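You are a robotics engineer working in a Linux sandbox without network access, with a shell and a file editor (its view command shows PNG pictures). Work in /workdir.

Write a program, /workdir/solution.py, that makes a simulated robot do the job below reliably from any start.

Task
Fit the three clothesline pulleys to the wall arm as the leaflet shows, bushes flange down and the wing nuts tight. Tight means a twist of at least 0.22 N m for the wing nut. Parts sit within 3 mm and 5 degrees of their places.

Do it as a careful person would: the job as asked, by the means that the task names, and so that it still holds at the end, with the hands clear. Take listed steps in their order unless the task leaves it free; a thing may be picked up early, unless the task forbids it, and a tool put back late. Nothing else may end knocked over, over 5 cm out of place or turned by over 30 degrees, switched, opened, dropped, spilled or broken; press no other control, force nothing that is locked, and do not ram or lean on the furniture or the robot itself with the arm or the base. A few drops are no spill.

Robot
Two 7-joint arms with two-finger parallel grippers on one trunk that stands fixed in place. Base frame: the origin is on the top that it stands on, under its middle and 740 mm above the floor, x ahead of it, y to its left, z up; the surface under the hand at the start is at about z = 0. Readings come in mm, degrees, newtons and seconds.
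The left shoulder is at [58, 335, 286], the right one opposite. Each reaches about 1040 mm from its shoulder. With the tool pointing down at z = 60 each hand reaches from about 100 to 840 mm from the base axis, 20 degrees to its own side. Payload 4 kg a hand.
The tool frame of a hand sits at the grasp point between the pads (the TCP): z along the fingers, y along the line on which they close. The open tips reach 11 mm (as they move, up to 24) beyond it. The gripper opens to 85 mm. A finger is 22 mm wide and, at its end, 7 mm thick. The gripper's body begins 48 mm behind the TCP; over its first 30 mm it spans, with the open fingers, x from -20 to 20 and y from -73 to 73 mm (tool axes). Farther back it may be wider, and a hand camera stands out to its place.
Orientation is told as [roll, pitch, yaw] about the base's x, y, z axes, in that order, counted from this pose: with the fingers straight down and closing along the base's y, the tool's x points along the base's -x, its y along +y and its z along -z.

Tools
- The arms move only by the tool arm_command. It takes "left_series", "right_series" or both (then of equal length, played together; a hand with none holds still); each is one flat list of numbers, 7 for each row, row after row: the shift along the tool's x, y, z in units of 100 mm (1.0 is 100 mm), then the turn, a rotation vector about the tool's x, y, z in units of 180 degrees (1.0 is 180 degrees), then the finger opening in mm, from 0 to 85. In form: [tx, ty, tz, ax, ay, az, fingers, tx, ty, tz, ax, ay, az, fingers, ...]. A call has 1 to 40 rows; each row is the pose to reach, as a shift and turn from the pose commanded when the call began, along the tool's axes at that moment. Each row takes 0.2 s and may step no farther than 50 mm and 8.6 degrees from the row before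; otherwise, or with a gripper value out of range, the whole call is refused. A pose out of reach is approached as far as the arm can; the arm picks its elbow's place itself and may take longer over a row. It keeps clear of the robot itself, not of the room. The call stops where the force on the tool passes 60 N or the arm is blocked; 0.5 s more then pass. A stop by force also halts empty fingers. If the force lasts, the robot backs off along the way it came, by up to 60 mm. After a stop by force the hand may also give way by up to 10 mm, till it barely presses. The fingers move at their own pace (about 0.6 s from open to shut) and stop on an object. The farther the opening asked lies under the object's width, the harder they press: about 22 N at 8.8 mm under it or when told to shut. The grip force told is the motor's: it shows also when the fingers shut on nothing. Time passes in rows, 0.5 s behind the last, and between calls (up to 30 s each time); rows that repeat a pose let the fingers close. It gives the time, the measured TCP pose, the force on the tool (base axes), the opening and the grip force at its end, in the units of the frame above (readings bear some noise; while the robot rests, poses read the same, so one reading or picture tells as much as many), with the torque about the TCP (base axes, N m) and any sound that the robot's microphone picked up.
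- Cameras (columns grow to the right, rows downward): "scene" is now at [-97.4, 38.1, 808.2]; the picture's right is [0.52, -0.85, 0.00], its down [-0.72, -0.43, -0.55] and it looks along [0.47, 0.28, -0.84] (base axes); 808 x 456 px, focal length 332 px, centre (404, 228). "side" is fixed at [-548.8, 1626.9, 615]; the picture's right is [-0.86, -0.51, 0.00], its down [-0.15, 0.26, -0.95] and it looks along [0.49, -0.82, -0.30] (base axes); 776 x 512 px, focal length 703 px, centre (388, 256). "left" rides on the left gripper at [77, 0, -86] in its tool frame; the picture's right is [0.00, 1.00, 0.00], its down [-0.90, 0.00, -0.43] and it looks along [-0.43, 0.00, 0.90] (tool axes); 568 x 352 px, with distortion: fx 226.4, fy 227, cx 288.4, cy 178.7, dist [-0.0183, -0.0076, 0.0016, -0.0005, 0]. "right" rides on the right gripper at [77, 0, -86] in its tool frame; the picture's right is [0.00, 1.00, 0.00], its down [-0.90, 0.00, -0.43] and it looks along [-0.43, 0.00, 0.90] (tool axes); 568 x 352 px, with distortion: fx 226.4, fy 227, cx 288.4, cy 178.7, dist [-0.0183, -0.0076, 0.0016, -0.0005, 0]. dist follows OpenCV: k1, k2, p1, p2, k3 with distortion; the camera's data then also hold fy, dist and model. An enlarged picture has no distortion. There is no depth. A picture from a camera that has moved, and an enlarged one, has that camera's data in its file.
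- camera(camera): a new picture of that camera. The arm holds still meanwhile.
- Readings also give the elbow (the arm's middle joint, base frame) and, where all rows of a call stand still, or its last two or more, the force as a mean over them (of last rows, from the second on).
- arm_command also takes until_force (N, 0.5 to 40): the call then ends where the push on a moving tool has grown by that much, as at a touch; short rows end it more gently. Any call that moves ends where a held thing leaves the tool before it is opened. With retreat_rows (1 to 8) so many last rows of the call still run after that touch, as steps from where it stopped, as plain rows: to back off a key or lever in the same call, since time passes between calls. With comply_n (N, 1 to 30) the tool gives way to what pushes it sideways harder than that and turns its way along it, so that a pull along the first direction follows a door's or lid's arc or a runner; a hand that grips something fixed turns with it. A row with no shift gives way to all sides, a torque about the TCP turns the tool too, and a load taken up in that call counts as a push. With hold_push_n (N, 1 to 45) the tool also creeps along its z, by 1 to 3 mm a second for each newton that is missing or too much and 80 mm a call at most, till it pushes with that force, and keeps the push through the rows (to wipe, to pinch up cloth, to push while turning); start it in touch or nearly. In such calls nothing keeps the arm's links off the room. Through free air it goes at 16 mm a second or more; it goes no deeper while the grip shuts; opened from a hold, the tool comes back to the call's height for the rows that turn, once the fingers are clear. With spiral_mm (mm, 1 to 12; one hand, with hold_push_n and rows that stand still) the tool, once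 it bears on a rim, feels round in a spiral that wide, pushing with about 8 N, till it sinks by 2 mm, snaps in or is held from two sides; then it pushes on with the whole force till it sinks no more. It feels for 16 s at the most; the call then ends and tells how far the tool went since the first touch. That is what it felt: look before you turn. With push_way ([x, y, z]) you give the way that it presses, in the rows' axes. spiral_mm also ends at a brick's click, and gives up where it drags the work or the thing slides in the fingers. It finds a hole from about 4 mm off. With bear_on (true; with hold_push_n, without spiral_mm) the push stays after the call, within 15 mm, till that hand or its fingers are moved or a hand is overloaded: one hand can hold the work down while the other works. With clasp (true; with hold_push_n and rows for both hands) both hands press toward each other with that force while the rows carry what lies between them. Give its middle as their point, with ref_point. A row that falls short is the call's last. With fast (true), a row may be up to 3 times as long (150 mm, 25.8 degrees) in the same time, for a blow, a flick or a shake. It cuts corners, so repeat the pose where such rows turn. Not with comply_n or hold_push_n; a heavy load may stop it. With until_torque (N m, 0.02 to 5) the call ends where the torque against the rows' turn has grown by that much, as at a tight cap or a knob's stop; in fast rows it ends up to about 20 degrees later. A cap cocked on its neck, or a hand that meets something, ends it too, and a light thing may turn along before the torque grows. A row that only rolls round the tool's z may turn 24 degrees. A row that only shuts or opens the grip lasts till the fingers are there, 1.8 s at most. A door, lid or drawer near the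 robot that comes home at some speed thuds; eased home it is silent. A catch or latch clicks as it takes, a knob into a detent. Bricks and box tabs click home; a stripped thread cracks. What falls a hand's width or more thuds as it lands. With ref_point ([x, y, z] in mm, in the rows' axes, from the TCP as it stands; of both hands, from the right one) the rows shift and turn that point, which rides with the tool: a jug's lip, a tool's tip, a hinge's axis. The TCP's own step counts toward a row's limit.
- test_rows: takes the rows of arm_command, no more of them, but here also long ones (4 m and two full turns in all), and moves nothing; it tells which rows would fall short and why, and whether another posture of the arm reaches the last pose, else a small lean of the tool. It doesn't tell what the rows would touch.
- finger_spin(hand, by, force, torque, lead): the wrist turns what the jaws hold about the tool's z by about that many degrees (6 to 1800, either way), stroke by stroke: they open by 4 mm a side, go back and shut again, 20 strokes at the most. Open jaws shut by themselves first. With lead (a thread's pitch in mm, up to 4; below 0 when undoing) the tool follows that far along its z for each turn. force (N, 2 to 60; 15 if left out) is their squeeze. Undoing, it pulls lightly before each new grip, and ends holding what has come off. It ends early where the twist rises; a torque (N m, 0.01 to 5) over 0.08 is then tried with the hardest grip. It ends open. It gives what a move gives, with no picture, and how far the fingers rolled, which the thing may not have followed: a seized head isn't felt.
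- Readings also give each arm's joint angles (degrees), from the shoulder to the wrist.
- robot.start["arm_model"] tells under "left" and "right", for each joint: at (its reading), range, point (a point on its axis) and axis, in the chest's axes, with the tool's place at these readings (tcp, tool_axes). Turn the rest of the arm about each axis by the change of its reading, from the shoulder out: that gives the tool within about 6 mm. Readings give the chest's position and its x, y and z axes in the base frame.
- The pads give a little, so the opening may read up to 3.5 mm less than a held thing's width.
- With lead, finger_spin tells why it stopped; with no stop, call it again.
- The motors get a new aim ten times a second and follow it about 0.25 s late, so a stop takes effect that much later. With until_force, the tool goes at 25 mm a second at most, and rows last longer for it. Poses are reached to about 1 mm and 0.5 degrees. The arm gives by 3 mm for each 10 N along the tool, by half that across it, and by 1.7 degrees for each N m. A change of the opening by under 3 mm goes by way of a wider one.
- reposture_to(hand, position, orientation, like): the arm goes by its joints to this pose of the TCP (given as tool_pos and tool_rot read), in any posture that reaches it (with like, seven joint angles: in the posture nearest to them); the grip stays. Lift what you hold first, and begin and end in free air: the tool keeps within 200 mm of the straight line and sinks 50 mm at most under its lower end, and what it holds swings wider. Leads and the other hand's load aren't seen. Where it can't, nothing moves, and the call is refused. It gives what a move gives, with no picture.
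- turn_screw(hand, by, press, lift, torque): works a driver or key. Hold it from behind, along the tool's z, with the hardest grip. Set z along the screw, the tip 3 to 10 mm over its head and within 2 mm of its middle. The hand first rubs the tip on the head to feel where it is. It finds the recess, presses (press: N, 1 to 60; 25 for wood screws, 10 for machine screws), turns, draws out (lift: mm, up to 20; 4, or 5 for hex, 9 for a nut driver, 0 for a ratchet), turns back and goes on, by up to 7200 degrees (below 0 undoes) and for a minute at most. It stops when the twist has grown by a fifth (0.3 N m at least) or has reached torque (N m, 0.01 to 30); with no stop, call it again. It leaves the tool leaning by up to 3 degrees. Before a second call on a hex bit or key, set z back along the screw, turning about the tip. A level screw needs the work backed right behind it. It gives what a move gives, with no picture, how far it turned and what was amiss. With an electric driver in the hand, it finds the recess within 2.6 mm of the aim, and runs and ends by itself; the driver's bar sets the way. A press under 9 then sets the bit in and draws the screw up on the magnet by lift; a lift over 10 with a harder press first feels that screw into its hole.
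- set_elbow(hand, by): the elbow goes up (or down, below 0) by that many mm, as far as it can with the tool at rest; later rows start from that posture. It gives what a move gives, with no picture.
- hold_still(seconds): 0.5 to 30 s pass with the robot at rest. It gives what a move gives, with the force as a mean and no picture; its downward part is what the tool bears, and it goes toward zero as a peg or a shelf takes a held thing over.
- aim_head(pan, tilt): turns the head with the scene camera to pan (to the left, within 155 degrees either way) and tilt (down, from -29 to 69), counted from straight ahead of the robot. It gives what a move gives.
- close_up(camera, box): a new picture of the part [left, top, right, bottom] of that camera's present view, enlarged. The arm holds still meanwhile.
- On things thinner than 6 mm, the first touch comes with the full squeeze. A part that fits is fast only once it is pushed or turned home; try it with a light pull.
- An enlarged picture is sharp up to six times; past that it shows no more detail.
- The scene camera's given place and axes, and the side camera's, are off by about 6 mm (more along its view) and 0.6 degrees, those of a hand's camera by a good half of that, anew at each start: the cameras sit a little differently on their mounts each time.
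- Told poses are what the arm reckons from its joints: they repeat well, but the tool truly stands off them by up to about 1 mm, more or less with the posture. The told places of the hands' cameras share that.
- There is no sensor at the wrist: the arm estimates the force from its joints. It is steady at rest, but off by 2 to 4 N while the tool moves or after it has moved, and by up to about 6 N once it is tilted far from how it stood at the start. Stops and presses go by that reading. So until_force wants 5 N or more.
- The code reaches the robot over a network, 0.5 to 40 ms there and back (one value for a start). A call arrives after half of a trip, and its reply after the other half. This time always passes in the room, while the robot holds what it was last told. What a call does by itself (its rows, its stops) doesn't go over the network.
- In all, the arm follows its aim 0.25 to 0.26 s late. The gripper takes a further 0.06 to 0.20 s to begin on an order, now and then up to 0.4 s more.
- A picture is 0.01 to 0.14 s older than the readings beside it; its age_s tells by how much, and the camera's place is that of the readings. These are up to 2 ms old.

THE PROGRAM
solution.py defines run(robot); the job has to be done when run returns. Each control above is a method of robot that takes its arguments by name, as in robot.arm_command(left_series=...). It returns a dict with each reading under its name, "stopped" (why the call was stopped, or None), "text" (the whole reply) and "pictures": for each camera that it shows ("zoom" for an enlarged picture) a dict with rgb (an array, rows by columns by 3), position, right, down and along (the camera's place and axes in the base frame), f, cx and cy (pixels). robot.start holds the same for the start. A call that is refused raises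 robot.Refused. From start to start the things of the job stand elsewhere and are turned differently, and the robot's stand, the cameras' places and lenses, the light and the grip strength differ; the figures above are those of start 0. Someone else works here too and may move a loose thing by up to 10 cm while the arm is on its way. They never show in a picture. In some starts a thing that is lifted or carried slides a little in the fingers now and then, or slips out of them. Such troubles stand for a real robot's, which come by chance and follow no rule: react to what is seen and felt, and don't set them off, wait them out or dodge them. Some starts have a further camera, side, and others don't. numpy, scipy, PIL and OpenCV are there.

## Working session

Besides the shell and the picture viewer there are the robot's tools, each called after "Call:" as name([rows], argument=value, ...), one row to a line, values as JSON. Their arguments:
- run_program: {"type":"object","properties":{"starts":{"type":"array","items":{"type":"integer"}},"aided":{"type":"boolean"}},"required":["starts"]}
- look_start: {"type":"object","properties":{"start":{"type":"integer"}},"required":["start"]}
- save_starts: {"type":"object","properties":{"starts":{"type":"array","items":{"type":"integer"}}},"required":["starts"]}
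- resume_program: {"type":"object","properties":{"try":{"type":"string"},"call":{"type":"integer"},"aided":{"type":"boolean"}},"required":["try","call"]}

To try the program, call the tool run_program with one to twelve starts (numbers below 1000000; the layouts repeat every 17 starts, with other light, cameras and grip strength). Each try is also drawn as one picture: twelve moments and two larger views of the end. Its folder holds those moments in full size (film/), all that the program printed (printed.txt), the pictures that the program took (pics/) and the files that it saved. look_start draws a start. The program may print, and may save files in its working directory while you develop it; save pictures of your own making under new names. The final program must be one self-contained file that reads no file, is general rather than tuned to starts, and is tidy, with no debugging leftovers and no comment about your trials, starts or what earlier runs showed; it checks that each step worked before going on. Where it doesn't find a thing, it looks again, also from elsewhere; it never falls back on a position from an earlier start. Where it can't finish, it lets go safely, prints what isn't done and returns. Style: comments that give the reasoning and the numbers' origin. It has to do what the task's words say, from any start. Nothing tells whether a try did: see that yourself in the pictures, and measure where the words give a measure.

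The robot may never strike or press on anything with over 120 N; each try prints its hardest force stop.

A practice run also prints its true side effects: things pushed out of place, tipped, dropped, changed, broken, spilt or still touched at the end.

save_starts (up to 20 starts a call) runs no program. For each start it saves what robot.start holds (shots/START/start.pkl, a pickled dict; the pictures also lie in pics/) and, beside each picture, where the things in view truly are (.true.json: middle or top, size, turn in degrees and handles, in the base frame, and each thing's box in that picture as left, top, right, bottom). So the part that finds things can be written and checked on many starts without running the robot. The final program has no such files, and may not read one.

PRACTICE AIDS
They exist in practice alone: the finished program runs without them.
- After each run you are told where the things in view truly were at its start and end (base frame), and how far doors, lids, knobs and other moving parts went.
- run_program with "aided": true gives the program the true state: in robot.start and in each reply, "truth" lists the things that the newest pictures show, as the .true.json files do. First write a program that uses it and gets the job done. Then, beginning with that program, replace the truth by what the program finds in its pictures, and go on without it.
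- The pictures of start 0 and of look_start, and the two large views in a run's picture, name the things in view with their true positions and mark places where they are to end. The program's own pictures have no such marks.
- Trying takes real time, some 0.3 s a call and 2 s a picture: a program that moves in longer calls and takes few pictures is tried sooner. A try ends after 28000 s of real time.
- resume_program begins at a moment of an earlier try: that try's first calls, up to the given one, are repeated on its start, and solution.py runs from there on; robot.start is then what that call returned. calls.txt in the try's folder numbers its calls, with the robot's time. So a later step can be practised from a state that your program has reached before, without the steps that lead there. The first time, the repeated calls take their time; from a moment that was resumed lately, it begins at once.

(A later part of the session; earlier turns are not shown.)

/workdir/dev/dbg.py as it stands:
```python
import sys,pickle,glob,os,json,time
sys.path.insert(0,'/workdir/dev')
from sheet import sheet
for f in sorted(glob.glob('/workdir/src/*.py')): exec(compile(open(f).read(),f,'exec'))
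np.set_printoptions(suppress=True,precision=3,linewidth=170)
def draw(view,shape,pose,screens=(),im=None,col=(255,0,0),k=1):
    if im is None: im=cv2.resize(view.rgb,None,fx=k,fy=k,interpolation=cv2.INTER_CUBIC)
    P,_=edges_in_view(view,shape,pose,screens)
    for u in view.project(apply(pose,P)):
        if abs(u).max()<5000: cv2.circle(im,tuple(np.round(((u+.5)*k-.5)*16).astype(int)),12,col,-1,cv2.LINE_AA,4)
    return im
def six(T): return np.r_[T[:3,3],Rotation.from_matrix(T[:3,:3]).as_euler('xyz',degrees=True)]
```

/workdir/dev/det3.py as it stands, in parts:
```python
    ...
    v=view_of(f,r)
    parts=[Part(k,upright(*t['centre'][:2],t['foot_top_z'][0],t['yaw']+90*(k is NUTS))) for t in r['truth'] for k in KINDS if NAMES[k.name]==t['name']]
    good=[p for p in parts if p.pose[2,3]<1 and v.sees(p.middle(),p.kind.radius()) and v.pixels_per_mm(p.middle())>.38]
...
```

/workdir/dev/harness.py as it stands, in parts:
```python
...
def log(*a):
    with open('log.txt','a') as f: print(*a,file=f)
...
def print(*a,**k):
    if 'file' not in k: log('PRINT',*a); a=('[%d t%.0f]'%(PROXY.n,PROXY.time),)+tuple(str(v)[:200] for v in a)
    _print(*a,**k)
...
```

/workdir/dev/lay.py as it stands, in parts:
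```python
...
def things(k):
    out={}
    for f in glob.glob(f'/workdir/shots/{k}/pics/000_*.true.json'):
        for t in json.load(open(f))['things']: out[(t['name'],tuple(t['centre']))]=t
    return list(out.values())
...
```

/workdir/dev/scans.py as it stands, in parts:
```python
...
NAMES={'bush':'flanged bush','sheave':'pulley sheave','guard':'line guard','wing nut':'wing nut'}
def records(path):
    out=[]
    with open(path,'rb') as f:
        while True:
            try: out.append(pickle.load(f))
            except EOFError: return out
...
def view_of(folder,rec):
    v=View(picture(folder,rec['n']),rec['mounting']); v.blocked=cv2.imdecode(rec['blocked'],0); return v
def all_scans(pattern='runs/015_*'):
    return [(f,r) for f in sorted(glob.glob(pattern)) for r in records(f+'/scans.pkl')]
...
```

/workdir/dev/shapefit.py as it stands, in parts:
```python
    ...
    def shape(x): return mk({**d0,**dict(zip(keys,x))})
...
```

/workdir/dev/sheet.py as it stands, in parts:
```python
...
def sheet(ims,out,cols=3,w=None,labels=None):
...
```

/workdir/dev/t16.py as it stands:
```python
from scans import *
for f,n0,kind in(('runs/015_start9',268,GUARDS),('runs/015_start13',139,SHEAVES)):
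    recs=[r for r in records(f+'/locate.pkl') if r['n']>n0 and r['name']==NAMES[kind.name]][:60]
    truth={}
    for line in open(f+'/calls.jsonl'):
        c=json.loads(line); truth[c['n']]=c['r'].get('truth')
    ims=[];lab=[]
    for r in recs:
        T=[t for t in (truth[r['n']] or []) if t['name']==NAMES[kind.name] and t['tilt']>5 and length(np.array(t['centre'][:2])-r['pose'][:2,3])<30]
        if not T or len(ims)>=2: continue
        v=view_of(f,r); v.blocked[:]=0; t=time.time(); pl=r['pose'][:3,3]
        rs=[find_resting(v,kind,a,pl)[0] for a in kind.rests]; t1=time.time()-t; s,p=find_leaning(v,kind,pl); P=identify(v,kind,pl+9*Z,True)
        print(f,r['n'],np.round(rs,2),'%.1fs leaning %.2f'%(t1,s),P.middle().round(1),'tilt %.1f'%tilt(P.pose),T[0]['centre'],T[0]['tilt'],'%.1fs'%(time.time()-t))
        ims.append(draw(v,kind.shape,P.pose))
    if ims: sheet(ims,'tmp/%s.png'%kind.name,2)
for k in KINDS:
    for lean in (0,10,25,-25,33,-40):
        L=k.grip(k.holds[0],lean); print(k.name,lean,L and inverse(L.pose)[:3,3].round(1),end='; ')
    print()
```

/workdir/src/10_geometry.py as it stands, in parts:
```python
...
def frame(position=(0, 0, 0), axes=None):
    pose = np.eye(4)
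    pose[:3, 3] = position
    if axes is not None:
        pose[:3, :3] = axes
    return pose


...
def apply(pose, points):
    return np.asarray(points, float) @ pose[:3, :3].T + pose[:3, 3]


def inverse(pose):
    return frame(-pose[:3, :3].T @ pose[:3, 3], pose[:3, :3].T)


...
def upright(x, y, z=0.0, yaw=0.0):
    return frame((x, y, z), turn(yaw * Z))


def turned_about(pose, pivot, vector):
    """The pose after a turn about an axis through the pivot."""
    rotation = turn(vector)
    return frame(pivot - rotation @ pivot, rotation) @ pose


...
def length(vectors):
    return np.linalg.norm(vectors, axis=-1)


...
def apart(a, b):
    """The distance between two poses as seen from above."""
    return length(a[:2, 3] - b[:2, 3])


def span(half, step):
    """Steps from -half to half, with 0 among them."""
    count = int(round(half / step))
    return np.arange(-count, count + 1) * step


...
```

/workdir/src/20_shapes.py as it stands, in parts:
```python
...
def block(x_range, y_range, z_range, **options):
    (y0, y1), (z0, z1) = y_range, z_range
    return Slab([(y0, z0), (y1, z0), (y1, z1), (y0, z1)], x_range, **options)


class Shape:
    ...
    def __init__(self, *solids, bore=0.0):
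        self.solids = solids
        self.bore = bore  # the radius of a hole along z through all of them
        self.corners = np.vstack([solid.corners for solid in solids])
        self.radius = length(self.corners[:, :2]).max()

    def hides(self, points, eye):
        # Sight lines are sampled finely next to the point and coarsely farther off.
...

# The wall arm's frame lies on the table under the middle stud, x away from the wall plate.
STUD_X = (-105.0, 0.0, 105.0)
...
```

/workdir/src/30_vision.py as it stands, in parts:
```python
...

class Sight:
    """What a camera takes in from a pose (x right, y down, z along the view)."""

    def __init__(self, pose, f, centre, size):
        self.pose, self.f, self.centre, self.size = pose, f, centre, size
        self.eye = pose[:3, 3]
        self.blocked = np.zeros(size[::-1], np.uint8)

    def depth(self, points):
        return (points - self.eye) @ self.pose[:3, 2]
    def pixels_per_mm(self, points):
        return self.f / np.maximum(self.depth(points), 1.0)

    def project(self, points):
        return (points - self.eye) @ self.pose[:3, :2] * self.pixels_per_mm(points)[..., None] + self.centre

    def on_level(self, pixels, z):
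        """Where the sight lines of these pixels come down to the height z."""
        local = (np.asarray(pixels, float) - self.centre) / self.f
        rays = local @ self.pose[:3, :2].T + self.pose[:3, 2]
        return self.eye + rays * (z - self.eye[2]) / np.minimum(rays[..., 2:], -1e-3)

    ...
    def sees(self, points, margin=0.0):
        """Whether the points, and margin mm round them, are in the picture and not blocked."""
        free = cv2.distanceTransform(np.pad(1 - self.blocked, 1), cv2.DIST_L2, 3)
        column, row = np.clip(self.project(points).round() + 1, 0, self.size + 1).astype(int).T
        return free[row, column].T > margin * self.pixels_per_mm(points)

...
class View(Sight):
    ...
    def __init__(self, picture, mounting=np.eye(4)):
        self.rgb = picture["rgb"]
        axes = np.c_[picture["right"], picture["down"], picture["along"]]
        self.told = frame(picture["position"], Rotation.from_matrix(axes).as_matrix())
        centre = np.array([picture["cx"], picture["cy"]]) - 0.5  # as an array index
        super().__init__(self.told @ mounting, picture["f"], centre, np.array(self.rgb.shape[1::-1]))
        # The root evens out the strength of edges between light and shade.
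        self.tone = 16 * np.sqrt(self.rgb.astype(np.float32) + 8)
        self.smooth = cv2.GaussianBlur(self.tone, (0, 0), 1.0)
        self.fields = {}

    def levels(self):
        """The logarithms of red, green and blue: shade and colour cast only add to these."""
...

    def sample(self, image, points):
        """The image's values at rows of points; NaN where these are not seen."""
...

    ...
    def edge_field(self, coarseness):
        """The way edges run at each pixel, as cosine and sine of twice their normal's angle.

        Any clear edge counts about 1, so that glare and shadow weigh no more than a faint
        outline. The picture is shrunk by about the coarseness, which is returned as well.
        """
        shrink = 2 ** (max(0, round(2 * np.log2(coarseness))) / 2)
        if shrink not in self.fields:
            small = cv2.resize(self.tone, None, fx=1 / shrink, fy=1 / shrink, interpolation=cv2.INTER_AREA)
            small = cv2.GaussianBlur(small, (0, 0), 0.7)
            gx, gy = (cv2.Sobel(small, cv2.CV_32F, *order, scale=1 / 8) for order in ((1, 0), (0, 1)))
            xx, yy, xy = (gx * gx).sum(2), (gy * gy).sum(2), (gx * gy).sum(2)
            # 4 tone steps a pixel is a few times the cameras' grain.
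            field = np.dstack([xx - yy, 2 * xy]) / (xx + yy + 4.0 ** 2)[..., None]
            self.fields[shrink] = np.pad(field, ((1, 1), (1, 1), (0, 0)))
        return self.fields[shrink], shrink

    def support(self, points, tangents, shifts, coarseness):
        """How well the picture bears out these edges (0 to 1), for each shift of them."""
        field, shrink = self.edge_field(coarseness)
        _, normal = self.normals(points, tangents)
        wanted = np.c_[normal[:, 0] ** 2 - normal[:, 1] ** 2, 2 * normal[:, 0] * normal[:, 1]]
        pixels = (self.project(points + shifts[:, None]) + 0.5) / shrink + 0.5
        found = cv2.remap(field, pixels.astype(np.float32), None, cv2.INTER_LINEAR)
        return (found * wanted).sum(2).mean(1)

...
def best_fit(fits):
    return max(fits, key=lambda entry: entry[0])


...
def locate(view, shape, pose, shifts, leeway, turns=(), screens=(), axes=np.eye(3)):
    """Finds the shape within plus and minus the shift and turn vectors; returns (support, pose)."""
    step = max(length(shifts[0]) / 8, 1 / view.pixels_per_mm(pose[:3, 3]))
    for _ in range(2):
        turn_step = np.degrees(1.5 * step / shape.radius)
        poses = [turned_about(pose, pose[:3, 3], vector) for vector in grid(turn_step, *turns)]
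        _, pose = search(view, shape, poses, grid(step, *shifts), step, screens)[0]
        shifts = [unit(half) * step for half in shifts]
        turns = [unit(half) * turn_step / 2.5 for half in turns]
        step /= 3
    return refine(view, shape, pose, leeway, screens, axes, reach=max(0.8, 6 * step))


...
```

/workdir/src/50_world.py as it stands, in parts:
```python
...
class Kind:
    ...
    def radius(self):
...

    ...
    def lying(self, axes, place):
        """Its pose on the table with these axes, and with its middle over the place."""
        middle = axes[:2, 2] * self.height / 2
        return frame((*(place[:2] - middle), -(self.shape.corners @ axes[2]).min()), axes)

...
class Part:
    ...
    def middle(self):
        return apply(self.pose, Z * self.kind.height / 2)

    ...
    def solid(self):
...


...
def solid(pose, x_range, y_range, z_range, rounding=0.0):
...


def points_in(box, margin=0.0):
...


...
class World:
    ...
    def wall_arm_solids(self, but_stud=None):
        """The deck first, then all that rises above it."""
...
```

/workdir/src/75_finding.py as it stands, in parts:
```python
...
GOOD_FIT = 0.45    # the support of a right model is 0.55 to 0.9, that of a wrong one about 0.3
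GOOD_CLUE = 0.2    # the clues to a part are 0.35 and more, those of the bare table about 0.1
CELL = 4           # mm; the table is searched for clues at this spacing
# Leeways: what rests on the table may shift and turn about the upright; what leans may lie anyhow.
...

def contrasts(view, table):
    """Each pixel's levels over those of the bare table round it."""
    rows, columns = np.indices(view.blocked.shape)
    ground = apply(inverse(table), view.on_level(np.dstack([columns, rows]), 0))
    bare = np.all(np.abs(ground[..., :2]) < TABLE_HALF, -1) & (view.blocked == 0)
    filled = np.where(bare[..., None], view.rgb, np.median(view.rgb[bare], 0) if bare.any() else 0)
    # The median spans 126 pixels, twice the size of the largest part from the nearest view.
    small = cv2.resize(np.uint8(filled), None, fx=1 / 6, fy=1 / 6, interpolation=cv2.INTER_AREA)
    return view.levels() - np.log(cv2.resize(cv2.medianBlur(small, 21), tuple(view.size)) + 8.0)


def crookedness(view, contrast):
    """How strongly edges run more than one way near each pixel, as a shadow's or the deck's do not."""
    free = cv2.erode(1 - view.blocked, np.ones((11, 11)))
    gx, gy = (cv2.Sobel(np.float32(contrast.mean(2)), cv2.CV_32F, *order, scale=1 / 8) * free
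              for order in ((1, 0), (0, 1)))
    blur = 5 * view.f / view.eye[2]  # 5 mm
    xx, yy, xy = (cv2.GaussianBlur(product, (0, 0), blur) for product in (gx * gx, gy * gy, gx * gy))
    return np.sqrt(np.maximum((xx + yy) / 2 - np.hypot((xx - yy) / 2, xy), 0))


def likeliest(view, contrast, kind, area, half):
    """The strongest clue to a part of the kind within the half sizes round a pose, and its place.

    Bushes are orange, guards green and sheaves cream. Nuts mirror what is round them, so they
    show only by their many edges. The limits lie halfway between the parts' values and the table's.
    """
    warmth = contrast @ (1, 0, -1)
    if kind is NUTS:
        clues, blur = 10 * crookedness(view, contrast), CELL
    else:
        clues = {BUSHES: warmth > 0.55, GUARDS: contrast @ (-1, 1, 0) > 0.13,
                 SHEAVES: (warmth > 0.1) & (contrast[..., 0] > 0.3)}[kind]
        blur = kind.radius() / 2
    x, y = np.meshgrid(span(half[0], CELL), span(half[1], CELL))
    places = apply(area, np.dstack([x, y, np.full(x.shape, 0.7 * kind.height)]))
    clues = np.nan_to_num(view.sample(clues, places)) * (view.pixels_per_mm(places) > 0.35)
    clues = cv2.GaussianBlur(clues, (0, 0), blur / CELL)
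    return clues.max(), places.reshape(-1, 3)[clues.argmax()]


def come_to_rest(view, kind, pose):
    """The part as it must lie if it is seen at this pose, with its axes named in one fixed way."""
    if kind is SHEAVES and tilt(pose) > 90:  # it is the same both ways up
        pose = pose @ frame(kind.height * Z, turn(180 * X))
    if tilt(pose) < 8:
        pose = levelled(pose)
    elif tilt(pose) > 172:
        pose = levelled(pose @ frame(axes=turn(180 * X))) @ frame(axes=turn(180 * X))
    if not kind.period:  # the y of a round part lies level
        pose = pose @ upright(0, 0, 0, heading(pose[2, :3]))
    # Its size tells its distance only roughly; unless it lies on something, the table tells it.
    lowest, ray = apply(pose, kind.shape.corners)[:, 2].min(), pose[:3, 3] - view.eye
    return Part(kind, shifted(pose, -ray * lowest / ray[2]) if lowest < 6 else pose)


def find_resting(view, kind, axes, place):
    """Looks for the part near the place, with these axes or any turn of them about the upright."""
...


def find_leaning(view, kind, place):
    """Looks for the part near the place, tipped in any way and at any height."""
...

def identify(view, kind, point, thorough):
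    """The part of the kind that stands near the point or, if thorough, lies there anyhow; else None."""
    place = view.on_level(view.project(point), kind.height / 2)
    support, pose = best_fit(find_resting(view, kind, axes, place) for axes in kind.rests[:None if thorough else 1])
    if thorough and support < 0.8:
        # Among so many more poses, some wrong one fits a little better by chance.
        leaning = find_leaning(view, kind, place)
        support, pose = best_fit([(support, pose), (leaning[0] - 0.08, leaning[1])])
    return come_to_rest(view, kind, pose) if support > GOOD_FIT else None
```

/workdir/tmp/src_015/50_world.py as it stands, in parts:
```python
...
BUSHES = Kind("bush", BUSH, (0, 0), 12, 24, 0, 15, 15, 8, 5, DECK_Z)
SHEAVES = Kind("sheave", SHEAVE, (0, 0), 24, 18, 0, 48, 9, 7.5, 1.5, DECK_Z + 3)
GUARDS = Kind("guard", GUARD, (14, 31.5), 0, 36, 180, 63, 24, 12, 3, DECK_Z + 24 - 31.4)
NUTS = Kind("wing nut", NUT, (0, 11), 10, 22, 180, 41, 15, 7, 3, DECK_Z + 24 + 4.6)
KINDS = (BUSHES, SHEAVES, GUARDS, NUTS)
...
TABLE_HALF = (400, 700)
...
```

View /workdir/tmp/guard.png

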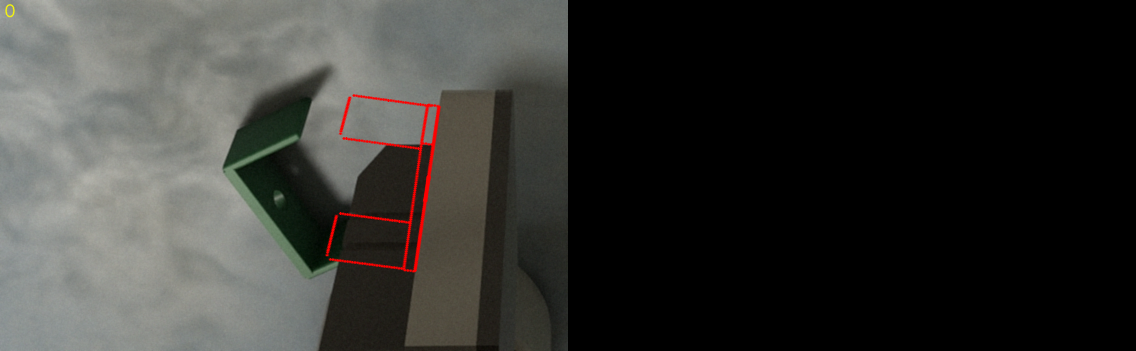

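```bash
cd /workdir; cat > dev/sub.py <<'EOF'
def sub(path, *pairs):
    path='/workdir/src/'+path if '/' not in path else path
    s=open(path).read()
    for a,b in pairs:
        assert s.count(a)==1,(path,a,s.count(a))
        s=s.replace(a,b)
    open(path,'w').write(s)
def between(path,a,b,new):
    path='/workdir/src/'+path if '/' not in path else path
    s=open(path).read(); assert s.count(a)==1,(a,s.count(a)); i=s.index(a); j=s.index(b,i) if b else len(s)
    open(path,'w').write(s[:i]+new+s[j:])
EOF
cd dev; python3 - <<'EOF'
from sub import *
sub('30_vision.py',
('''        self.fields = {}

''','''        self.heeded = np.ones(self.blocked.shape, np.float32)  # edges elsewhere give no support
        self.fields = {}

'''),
('''            small = cv2.resize(self.tone, None, fx=1 / shrink, fy=1 / shrink, interpolation=cv2.INTER_AREA)
            small = cv2.GaussianBlur(small, (0, 0), 0.7)
''','''            small = cv2.GaussianBlur(shrunk(self.tone, shrink), (0, 0), 0.7)
'''),
('''            field = np.dstack([xx - yy, 2 * xy]) / (xx + yy + 4.0 ** 2)[..., None]
            self.fields[shrink] = np.pad(field, ((1, 1), (1, 1), (0, 0)))
''','''            weight = shrunk(self.heeded, shrink) / (xx + yy + 4.0 ** 2)
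            self.fields[shrink] = np.pad(np.dstack([(xx - yy) * weight, 2 * xy * weight]), ((1, 1), (1, 1), (0, 0)))
'''),
('''        field, shrink = self.edge_field(coarseness)''','''        edges, shrink = self.edge_field(coarseness)'''),
('''        found = cv2.remap(field, pixels''','''        found = cv2.remap(edges, pixels'''),
('''class Sight:
''','''def shrunk(image, by):
    return cv2.resize(image, None, fx=1 / by, fy=1 / by, interpolation=cv2.INTER_AREA)


class Sight:
'''),
('''        self.blocked = np.zeros(size[::-1], np.uint8)
''','''        self.blocked = np.zeros(size[::-1], np.uint8)
        self.scale = f / self.eye[2]  # pixels per mm, about, on the table
'''))
between('75_finding.py','def contrasts','def come_to_rest','''def contrasts(view, table):
    """Each pixel's levels over those of the bare table round it."""
    rows, columns = np.indices(view.blocked.shape)
    ground = apply(inverse(table), view.on_level(np.dstack([columns, rows]), 0))
    bare = np.all(np.abs(ground[..., :2]) < TABLE_HALF, -1) & (view.blocked == 0)
    filled = np.where(bare[..., None], view.rgb, np.median(view.rgb[bare], 0) if bare.any() else 0)
    # The median spans at least 126 mm, twice the size of the largest part.
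    around = cv2.medianBlur(shrunk(np.uint8(filled), 6 * max(view.scale, 1)), 21)
    return view.levels() - np.log(cv2.resize(around, tuple(view.size)) + 8.0)


def tinted(contrast, kind, share=1.0):
    """The pixels that have at least this share of the kind's tint."""
    way, limit = TINTS[kind]
    return contrast @ way >= share * limit


def crookedness(view, contrast):
    """How strongly edges run more than one way near each pixel, as a shadow's or the deck's do not."""
    free = cv2.erode(1 - view.blocked, np.ones((11, 11)))
    gx, gy = (cv2.Sobel(np.float32(contrast.mean(2)), cv2.CV_32F, *order, scale=1 / 8) * free
              for order in ((1, 0), (0, 1)))
    xx, yy, xy = (cv2.GaussianBlur(product, (0, 0), 5 * view.scale) for product in (gx * gx, gy * gy, gx * gy))
    return np.sqrt(np.maximum((xx + yy) / 2 - np.hypot((xx - yy) / 2, xy), 0))


def likeliest(view, contrast, kind, area, half):
    """The strongest clue to a part of the kind within the half sizes round a pose, and its place."""
    clues, blur = tinted(contrast, kind), kind.radius() / 2
    if kind is SHEAVES:  # brighter than the table too, and not plain as the deck and glare are
        clues = clues * (contrast[..., 0] > 0.3) * 20 * crookedness(view, contrast)
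    if kind is NUTS:     # they mirror what is round them, and show only by their many edges
        clues, blur = 10 * crookedness(view, contrast), CELL
    x, y = np.meshgrid(span(half[0], CELL), span(half[1], CELL))
    places = apply(area, np.dstack([x, y, np.full(x.shape, 0.7 * kind.height)]))
    clues = np.nan_to_num(view.sample(clues, places)) * (view.pixels_per_mm(places) > 0.35)
    clues = cv2.GaussianBlur(clues, (0, 0), blur / CELL)
    return clues.max(), places.reshape(-1, 3)[clues.argmax()]


''')
sub('75_finding.py',('''CELL = 4 ''','''# Bushes are orange, sheaves cream and guards green: the mix of levels that shows it, and a limit
# halfway between the parts' values and the table's.
TINTS = {BUSHES: ((1, 0, -1), 0.55), SHEAVES: ((1, 0, -1), 0.1), GUARDS: ((-1, 1, 0), 0.13), NUTS: ((0, 0, 0), 0)}
CELL = 4 '''))
between('75_finding.py','def identify',None,'''def identify(view, kind, point, table, thorough):
    """The part of the kind that stands near the point or, if thorough, lies there anyhow; else None."""
    place = view.on_level(view.project(point), kind.height / 2)
    if thorough:
        # Among so many poses, some would fit the edges of other things.
        own = cv2.medianBlur(np.uint8(tinted(contrasts(view, table), kind, 0.7)), 5)
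        view.heeded = np.float32(cv2.distanceTransform(1 - own, cv2.DIST_L2, 3) < 3 * view.scale)
    support, pose = best_fit(find_resting(view, kind, axes, place) for axes in kind.rests[:None if thorough else 1])
    if thorough and support < 0.8:
        leaning = find_leaning(view, kind, place)
        support, pose = best_fit([(support, pose), (leaning[0] - 0.1, leaning[1])])
    return come_to_rest(view, kind, pose) if support > GOOD_FIT else None
''')
EOF
cd ..; python3 - <<'EOF'
s=open('dev/t16.py').read()
s=s.replace("rs=[find_resting","P=identify(v,kind,pl+9*Z,records(f+'/scans.pkl')[0]['table'],True); t=time.time(); rs=[find_resting").replace("; P=identify(v,kind,pl+9*Z,True)","")
s=s[:s.index('for k in KINDS')]
s=s.replace("ims.append(draw(v,kind.shape,P.pose))","ims.append(draw(v,kind.shape,P.pose)); ims.append(np.uint8(v.rgb*(.4+.6*v.heeded[...,None])))")
open('dev/t16.py','w').write(s)
EOF
timeout 500 python3 -u dev/t16.py
```

```text
runs/015_start9 272 [0.28 0.17 0.16 0.12] 2.1s leaning 0.58 [74.5 59.4 13.9] tilt 90.0 [75.0, 62.0, 14.0] 90 18.1s
runs/015_start13 143 [0.3  0.25] 0.3s leaning 0.77 [324.3 215.1  18.7] tilt 26.3 [324.0, 214.0, 18.0] 154 4.0s
```

View /workdir/tmp/guard.png

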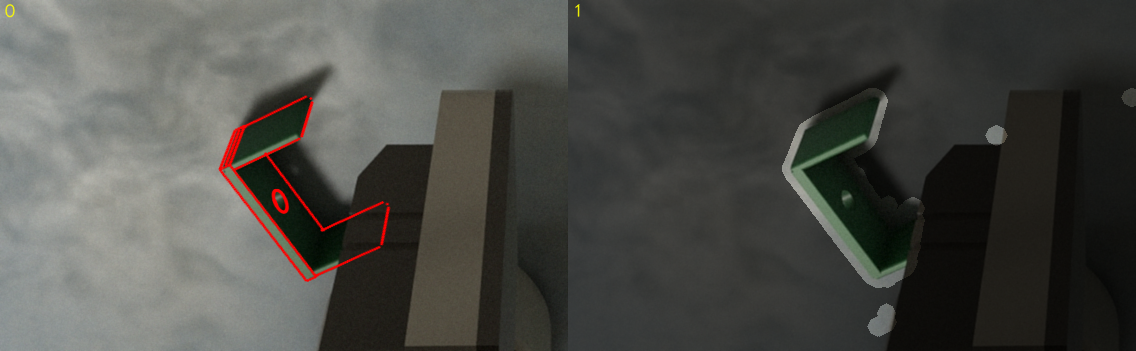

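```bash
cd /workdir/dev; python3 - <<'EOF'
from sub import *
sub('20_shapes.py',('''        self.radius = length(self.corners[:, :2]).max()
''','''        self.radius = length(self.corners[:, :2]).max()
        self.middle = (self.corners.min(0) + self.corners.max(0)) / 2
'''))
sub('30_vision.py',('turned_about(pose, pose[:3, 3], vector) for','turned_about(pose, apply(pose, shape.middle), vector) for'))
sub('50_world.py',('''        middle = axes[:2, 2] * self.height / 2
        return frame((*(place[:2] - middle), ''','''        return frame((*(place - axes @ self.shape.middle)[:2], '''),
('return apply(self.pose, Z * self.kind.height / 2)','return apply(self.pose, self.kind.shape.middle)'))
EOF
cd ..; sed -i 's/if not T or len(ims)>=2/if not T or len(ims)>=1/' dev/t16.py; timeout 500 python3 -u dev/t16.py
cat > dev/det4.py <<'EOF'
from scans import *
S=all_scans(sys.argv[1] if sys.argv[1:] else 'runs/015_*')
S=[s for k,s in enumerate(S) if 'start13' not in s[0] or k%4==0]
res={k:dict(true=[],err=[],false=[],deck=[]) for k in KINDS}; lean=[]
for f,r in S:
    v=view_of(f,r); b0=v.blocked.copy(); c=contrasts(v,r['table'])
    parts=[(Part(k,upright(*t['centre'][:2],t['foot_top_z'][0],t['yaw']+90*(k is NUTS))),t) for t in r['truth'] for k in KINDS if NAMES[k.name]==t['name']]
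    for k in KINDS:
        v.blocked=b0.copy()
        for p,t in parts:
            if p.kind is k and p.pose[2,3]<1 and t['tilt']<5 and v.sees(p.middle(),k.radius()) and v.pixels_per_mm(p.middle())>.38:
                s,pl=likeliest(v,c,k,upright(*p.pose[:2,3]),(60,60)); res[k]['true'].append(s); res[k]['err'].append(apart(frame(pl),p.pose))
        for p,t in parts: v.block(points_in(p.solid(),5))
        res[k]['false'].append(likeliest(v,c,k,r['table'],np.subtract(TABLE_HALF,70))[0])
    # the wall arm unblocked
    W=[t for t in r['truth'] if t['name']=='wall arm']
    if W:
        w=World(wall_arm=upright(*W[0]['centre'][:2],0,W[0]['yaw'])@frame((22.5,0,0)))
        s=Sight(v.pose,v.f,v.centre,v.size)
        for box in w.wall_arm_solids(): s.block(points_in(box,10))
        v.blocked=b0&(1-s.blocked)
        for box in w.wall_arm_solids()[1:]: v.block(points_in(box,5))
        for p,t in parts:
            if t['tilt']<5: v.block(points_in(p.solid(),5))
        c=contrasts(v,r['table']); L=[t for p,t in parts if t['tilt']>5 and p.kind is SHEAVES]
        for k in KINDS:
            s,pl=likeliest(v,c,k,w.wall_arm,(200,60))
            if L and k is SHEAVES: lean.append((round(s,2),round(length(pl[:2]-L[0]['centre'][:2]))))
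            elif not L: res[k]['deck'].append(s)
for k in KINDS:
    R=res[k]; P=np.percentile; print(k.name,len(R['true']),'true',P(R['true'],[0,5,25,50]),'err',P(R['err'],[50,75,90]).round(),'false',P(R['false'],[50,75,90,97]),'deck',P(R['deck'],[50,75,90]))
print(lean)
EOF
timeout 550 python3 -u dev/det4.py
```

```text
runs/015_start9 272 [0.28 0.53 0.16 0.26] 2.1s leaning 0.59 [74.5 59.4 13.9] tilt 89.9 [75.0, 62.0, 14.0] 90 19.1s
runs/015_start13 143 [0.3  0.25] 0.4s leaning 0.77 [324.2 215.1  18.7] tilt 26.3 [324.0, 214.0, 18.0] 154 4.5s
bush 38 true [0.473 0.561 0.768 0.825] err [ 6. 11. 16.] false [0.    0.    0.    0.111] deck [0. 0. 0.]
sheave 63 true [0.    0.154 0.616 0.863] err [ 4.  8. 13.] false [0.016 0.084 0.178 0.296] deck [0.    0.078 0.207]
guard 69 true [0.316 0.457 0.574 0.617] err [ 4.  9. 14.] false [0. 0. 0. 0.] deck [0. 0. 0.]
wing nut 89 true [0.356 0.467 0.837 1.092] err [ 4.  6. 18.] false [0.241 0.302 0.369 0.73 ] deck [0.332 0.664 0.855]
[(np.float32(0.15), 246), (np.float32(0.61), 29), (np.float32(0.14), 246), (np.float32(0.0), 139), (np.float32(0.9), 8), (np.float32(0.73), 18), (np.float32(1.4), 13), (np.float32(1.11), 13), (np.float32(0.0), 143), (np.float32(1.03), 13), (np.float32(0.06), 163), (np.float32(0.0), 143), (np.float32(1.08), 16), (np.float32(0.01), 161), (np.float32(0.83), 14), (np.float32(0.0), 245), (np.float32(1.38), 13), (np.float32(0.0), 143), (np.float32(0.07), 14), (np.float32(0.8), 14), (np.float32(1.01), 13), (np.float32(1.05), 13), (np.float32(1.29), 13), (np.float32(1.06), 13), (np.float32(0.0), 143), (np.float32(0.93), 14), (np.float32(0.3), 29)]
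```

```bash
cd /workdir; cat > dev/det5.py <<'EOF'
from scans import *
S=all_scans(); S=[s for k,s in enumerate(S) if 'start13' not in s[0] or k%4==0]; out=[]; k=SHEAVES
for f,r in S:
    v=view_of(f,r); c=contrasts(v,r['table'])
    for t in r['truth']:
        if t['name']==NAMES[k.name]:
            p=Part(k,upright(*t['centre'][:2],t['foot_top_z'][0]))
            if p.pose[2,3]<1 and t['tilt']<5 and v.sees(p.middle(),k.radius()) and v.pixels_per_mm(p.middle())>.38:
                s,pl=likeliest(v,c,k,upright(*p.pose[:2,3]),(60,60)); u=v.project(p.middle())
                im=np.where(v.blocked[...,None],v.rgb*(1,.6,.6),v.rgb).astype(np.uint8)
                out.append((s,cv2.resize(cv2.getRectSubPix(im,(100,100),tuple(map(float,u))),None,fx=2,fy=2),v.pixels_per_mm(p.middle()),c[int(u[1])-3,int(u[0])+8]))
out.sort(key=lambda e:e[0]); sheet([e[1] for e in out[:12]],'tmp/a.png',6,labels=['%.2f %.2f'%(e[0],e[2]) for e in out[:12]])
EOF
python3 dev/det5.py
```

```text
(no output)
```

View /workdir/tmp/a.png

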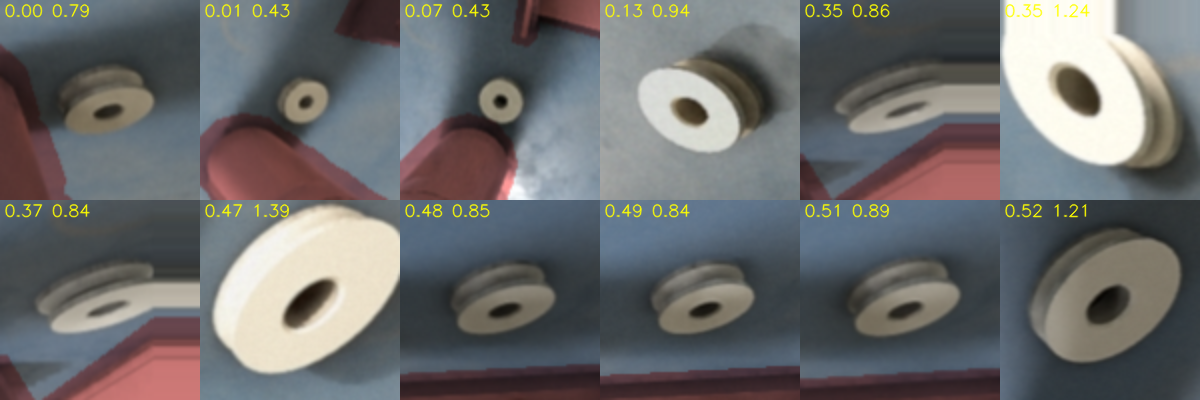

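```bash
cd /workdir/dev; python3 - <<'EOF'
from sub import *
sub('75_finding.py',('''    if kind is SHEAVES:  # brighter than the table too, and not plain as the deck and glare are
        clues = clues * (contrast[..., 0] > 0.3) * 20 * crookedness(view, contrast)
''','''    if kind is SHEAVES:  # not dark, or in glare at least bright; and not plain as the deck is
        clues = (contrast[..., 0] > np.where(clues, -0.1, 0.35)) * 20 * crookedness(view, contrast)
'''))
EOF
cd ..; timeout 550 python3 -u dev/det4.py | grep -v "^bush\|^guard\|^wing" | sed 's/np.float32//g'
```

```text
sheave 63 true [0.462 0.529 0.828 1.052] err [4. 6. 9.] false [0.12  0.221 0.336 0.575] deck [0.082 0.214 0.448]
[((0.27), 242), ((0.87), 28), ((0.27), 242), ((0.0), 139), ((1.14), 10), ((0.94), 18), ((1.88), 13), ((1.51), 13), ((0.0), 143), ((1.46), 13), ((0.06), 159), ((0.0), 143), ((1.19), 16), ((0.02), 157), ((1.15), 14), ((0.01), 243), ((1.5), 13), ((0.0), 143), ((0.09), 16), ((1.06), 14), ((1.54), 13), ((1.44), 13), ((1.43), 13), ((1.62), 13), ((0.0), 143), ((1.25), 14), ((0.38), 25)]
```

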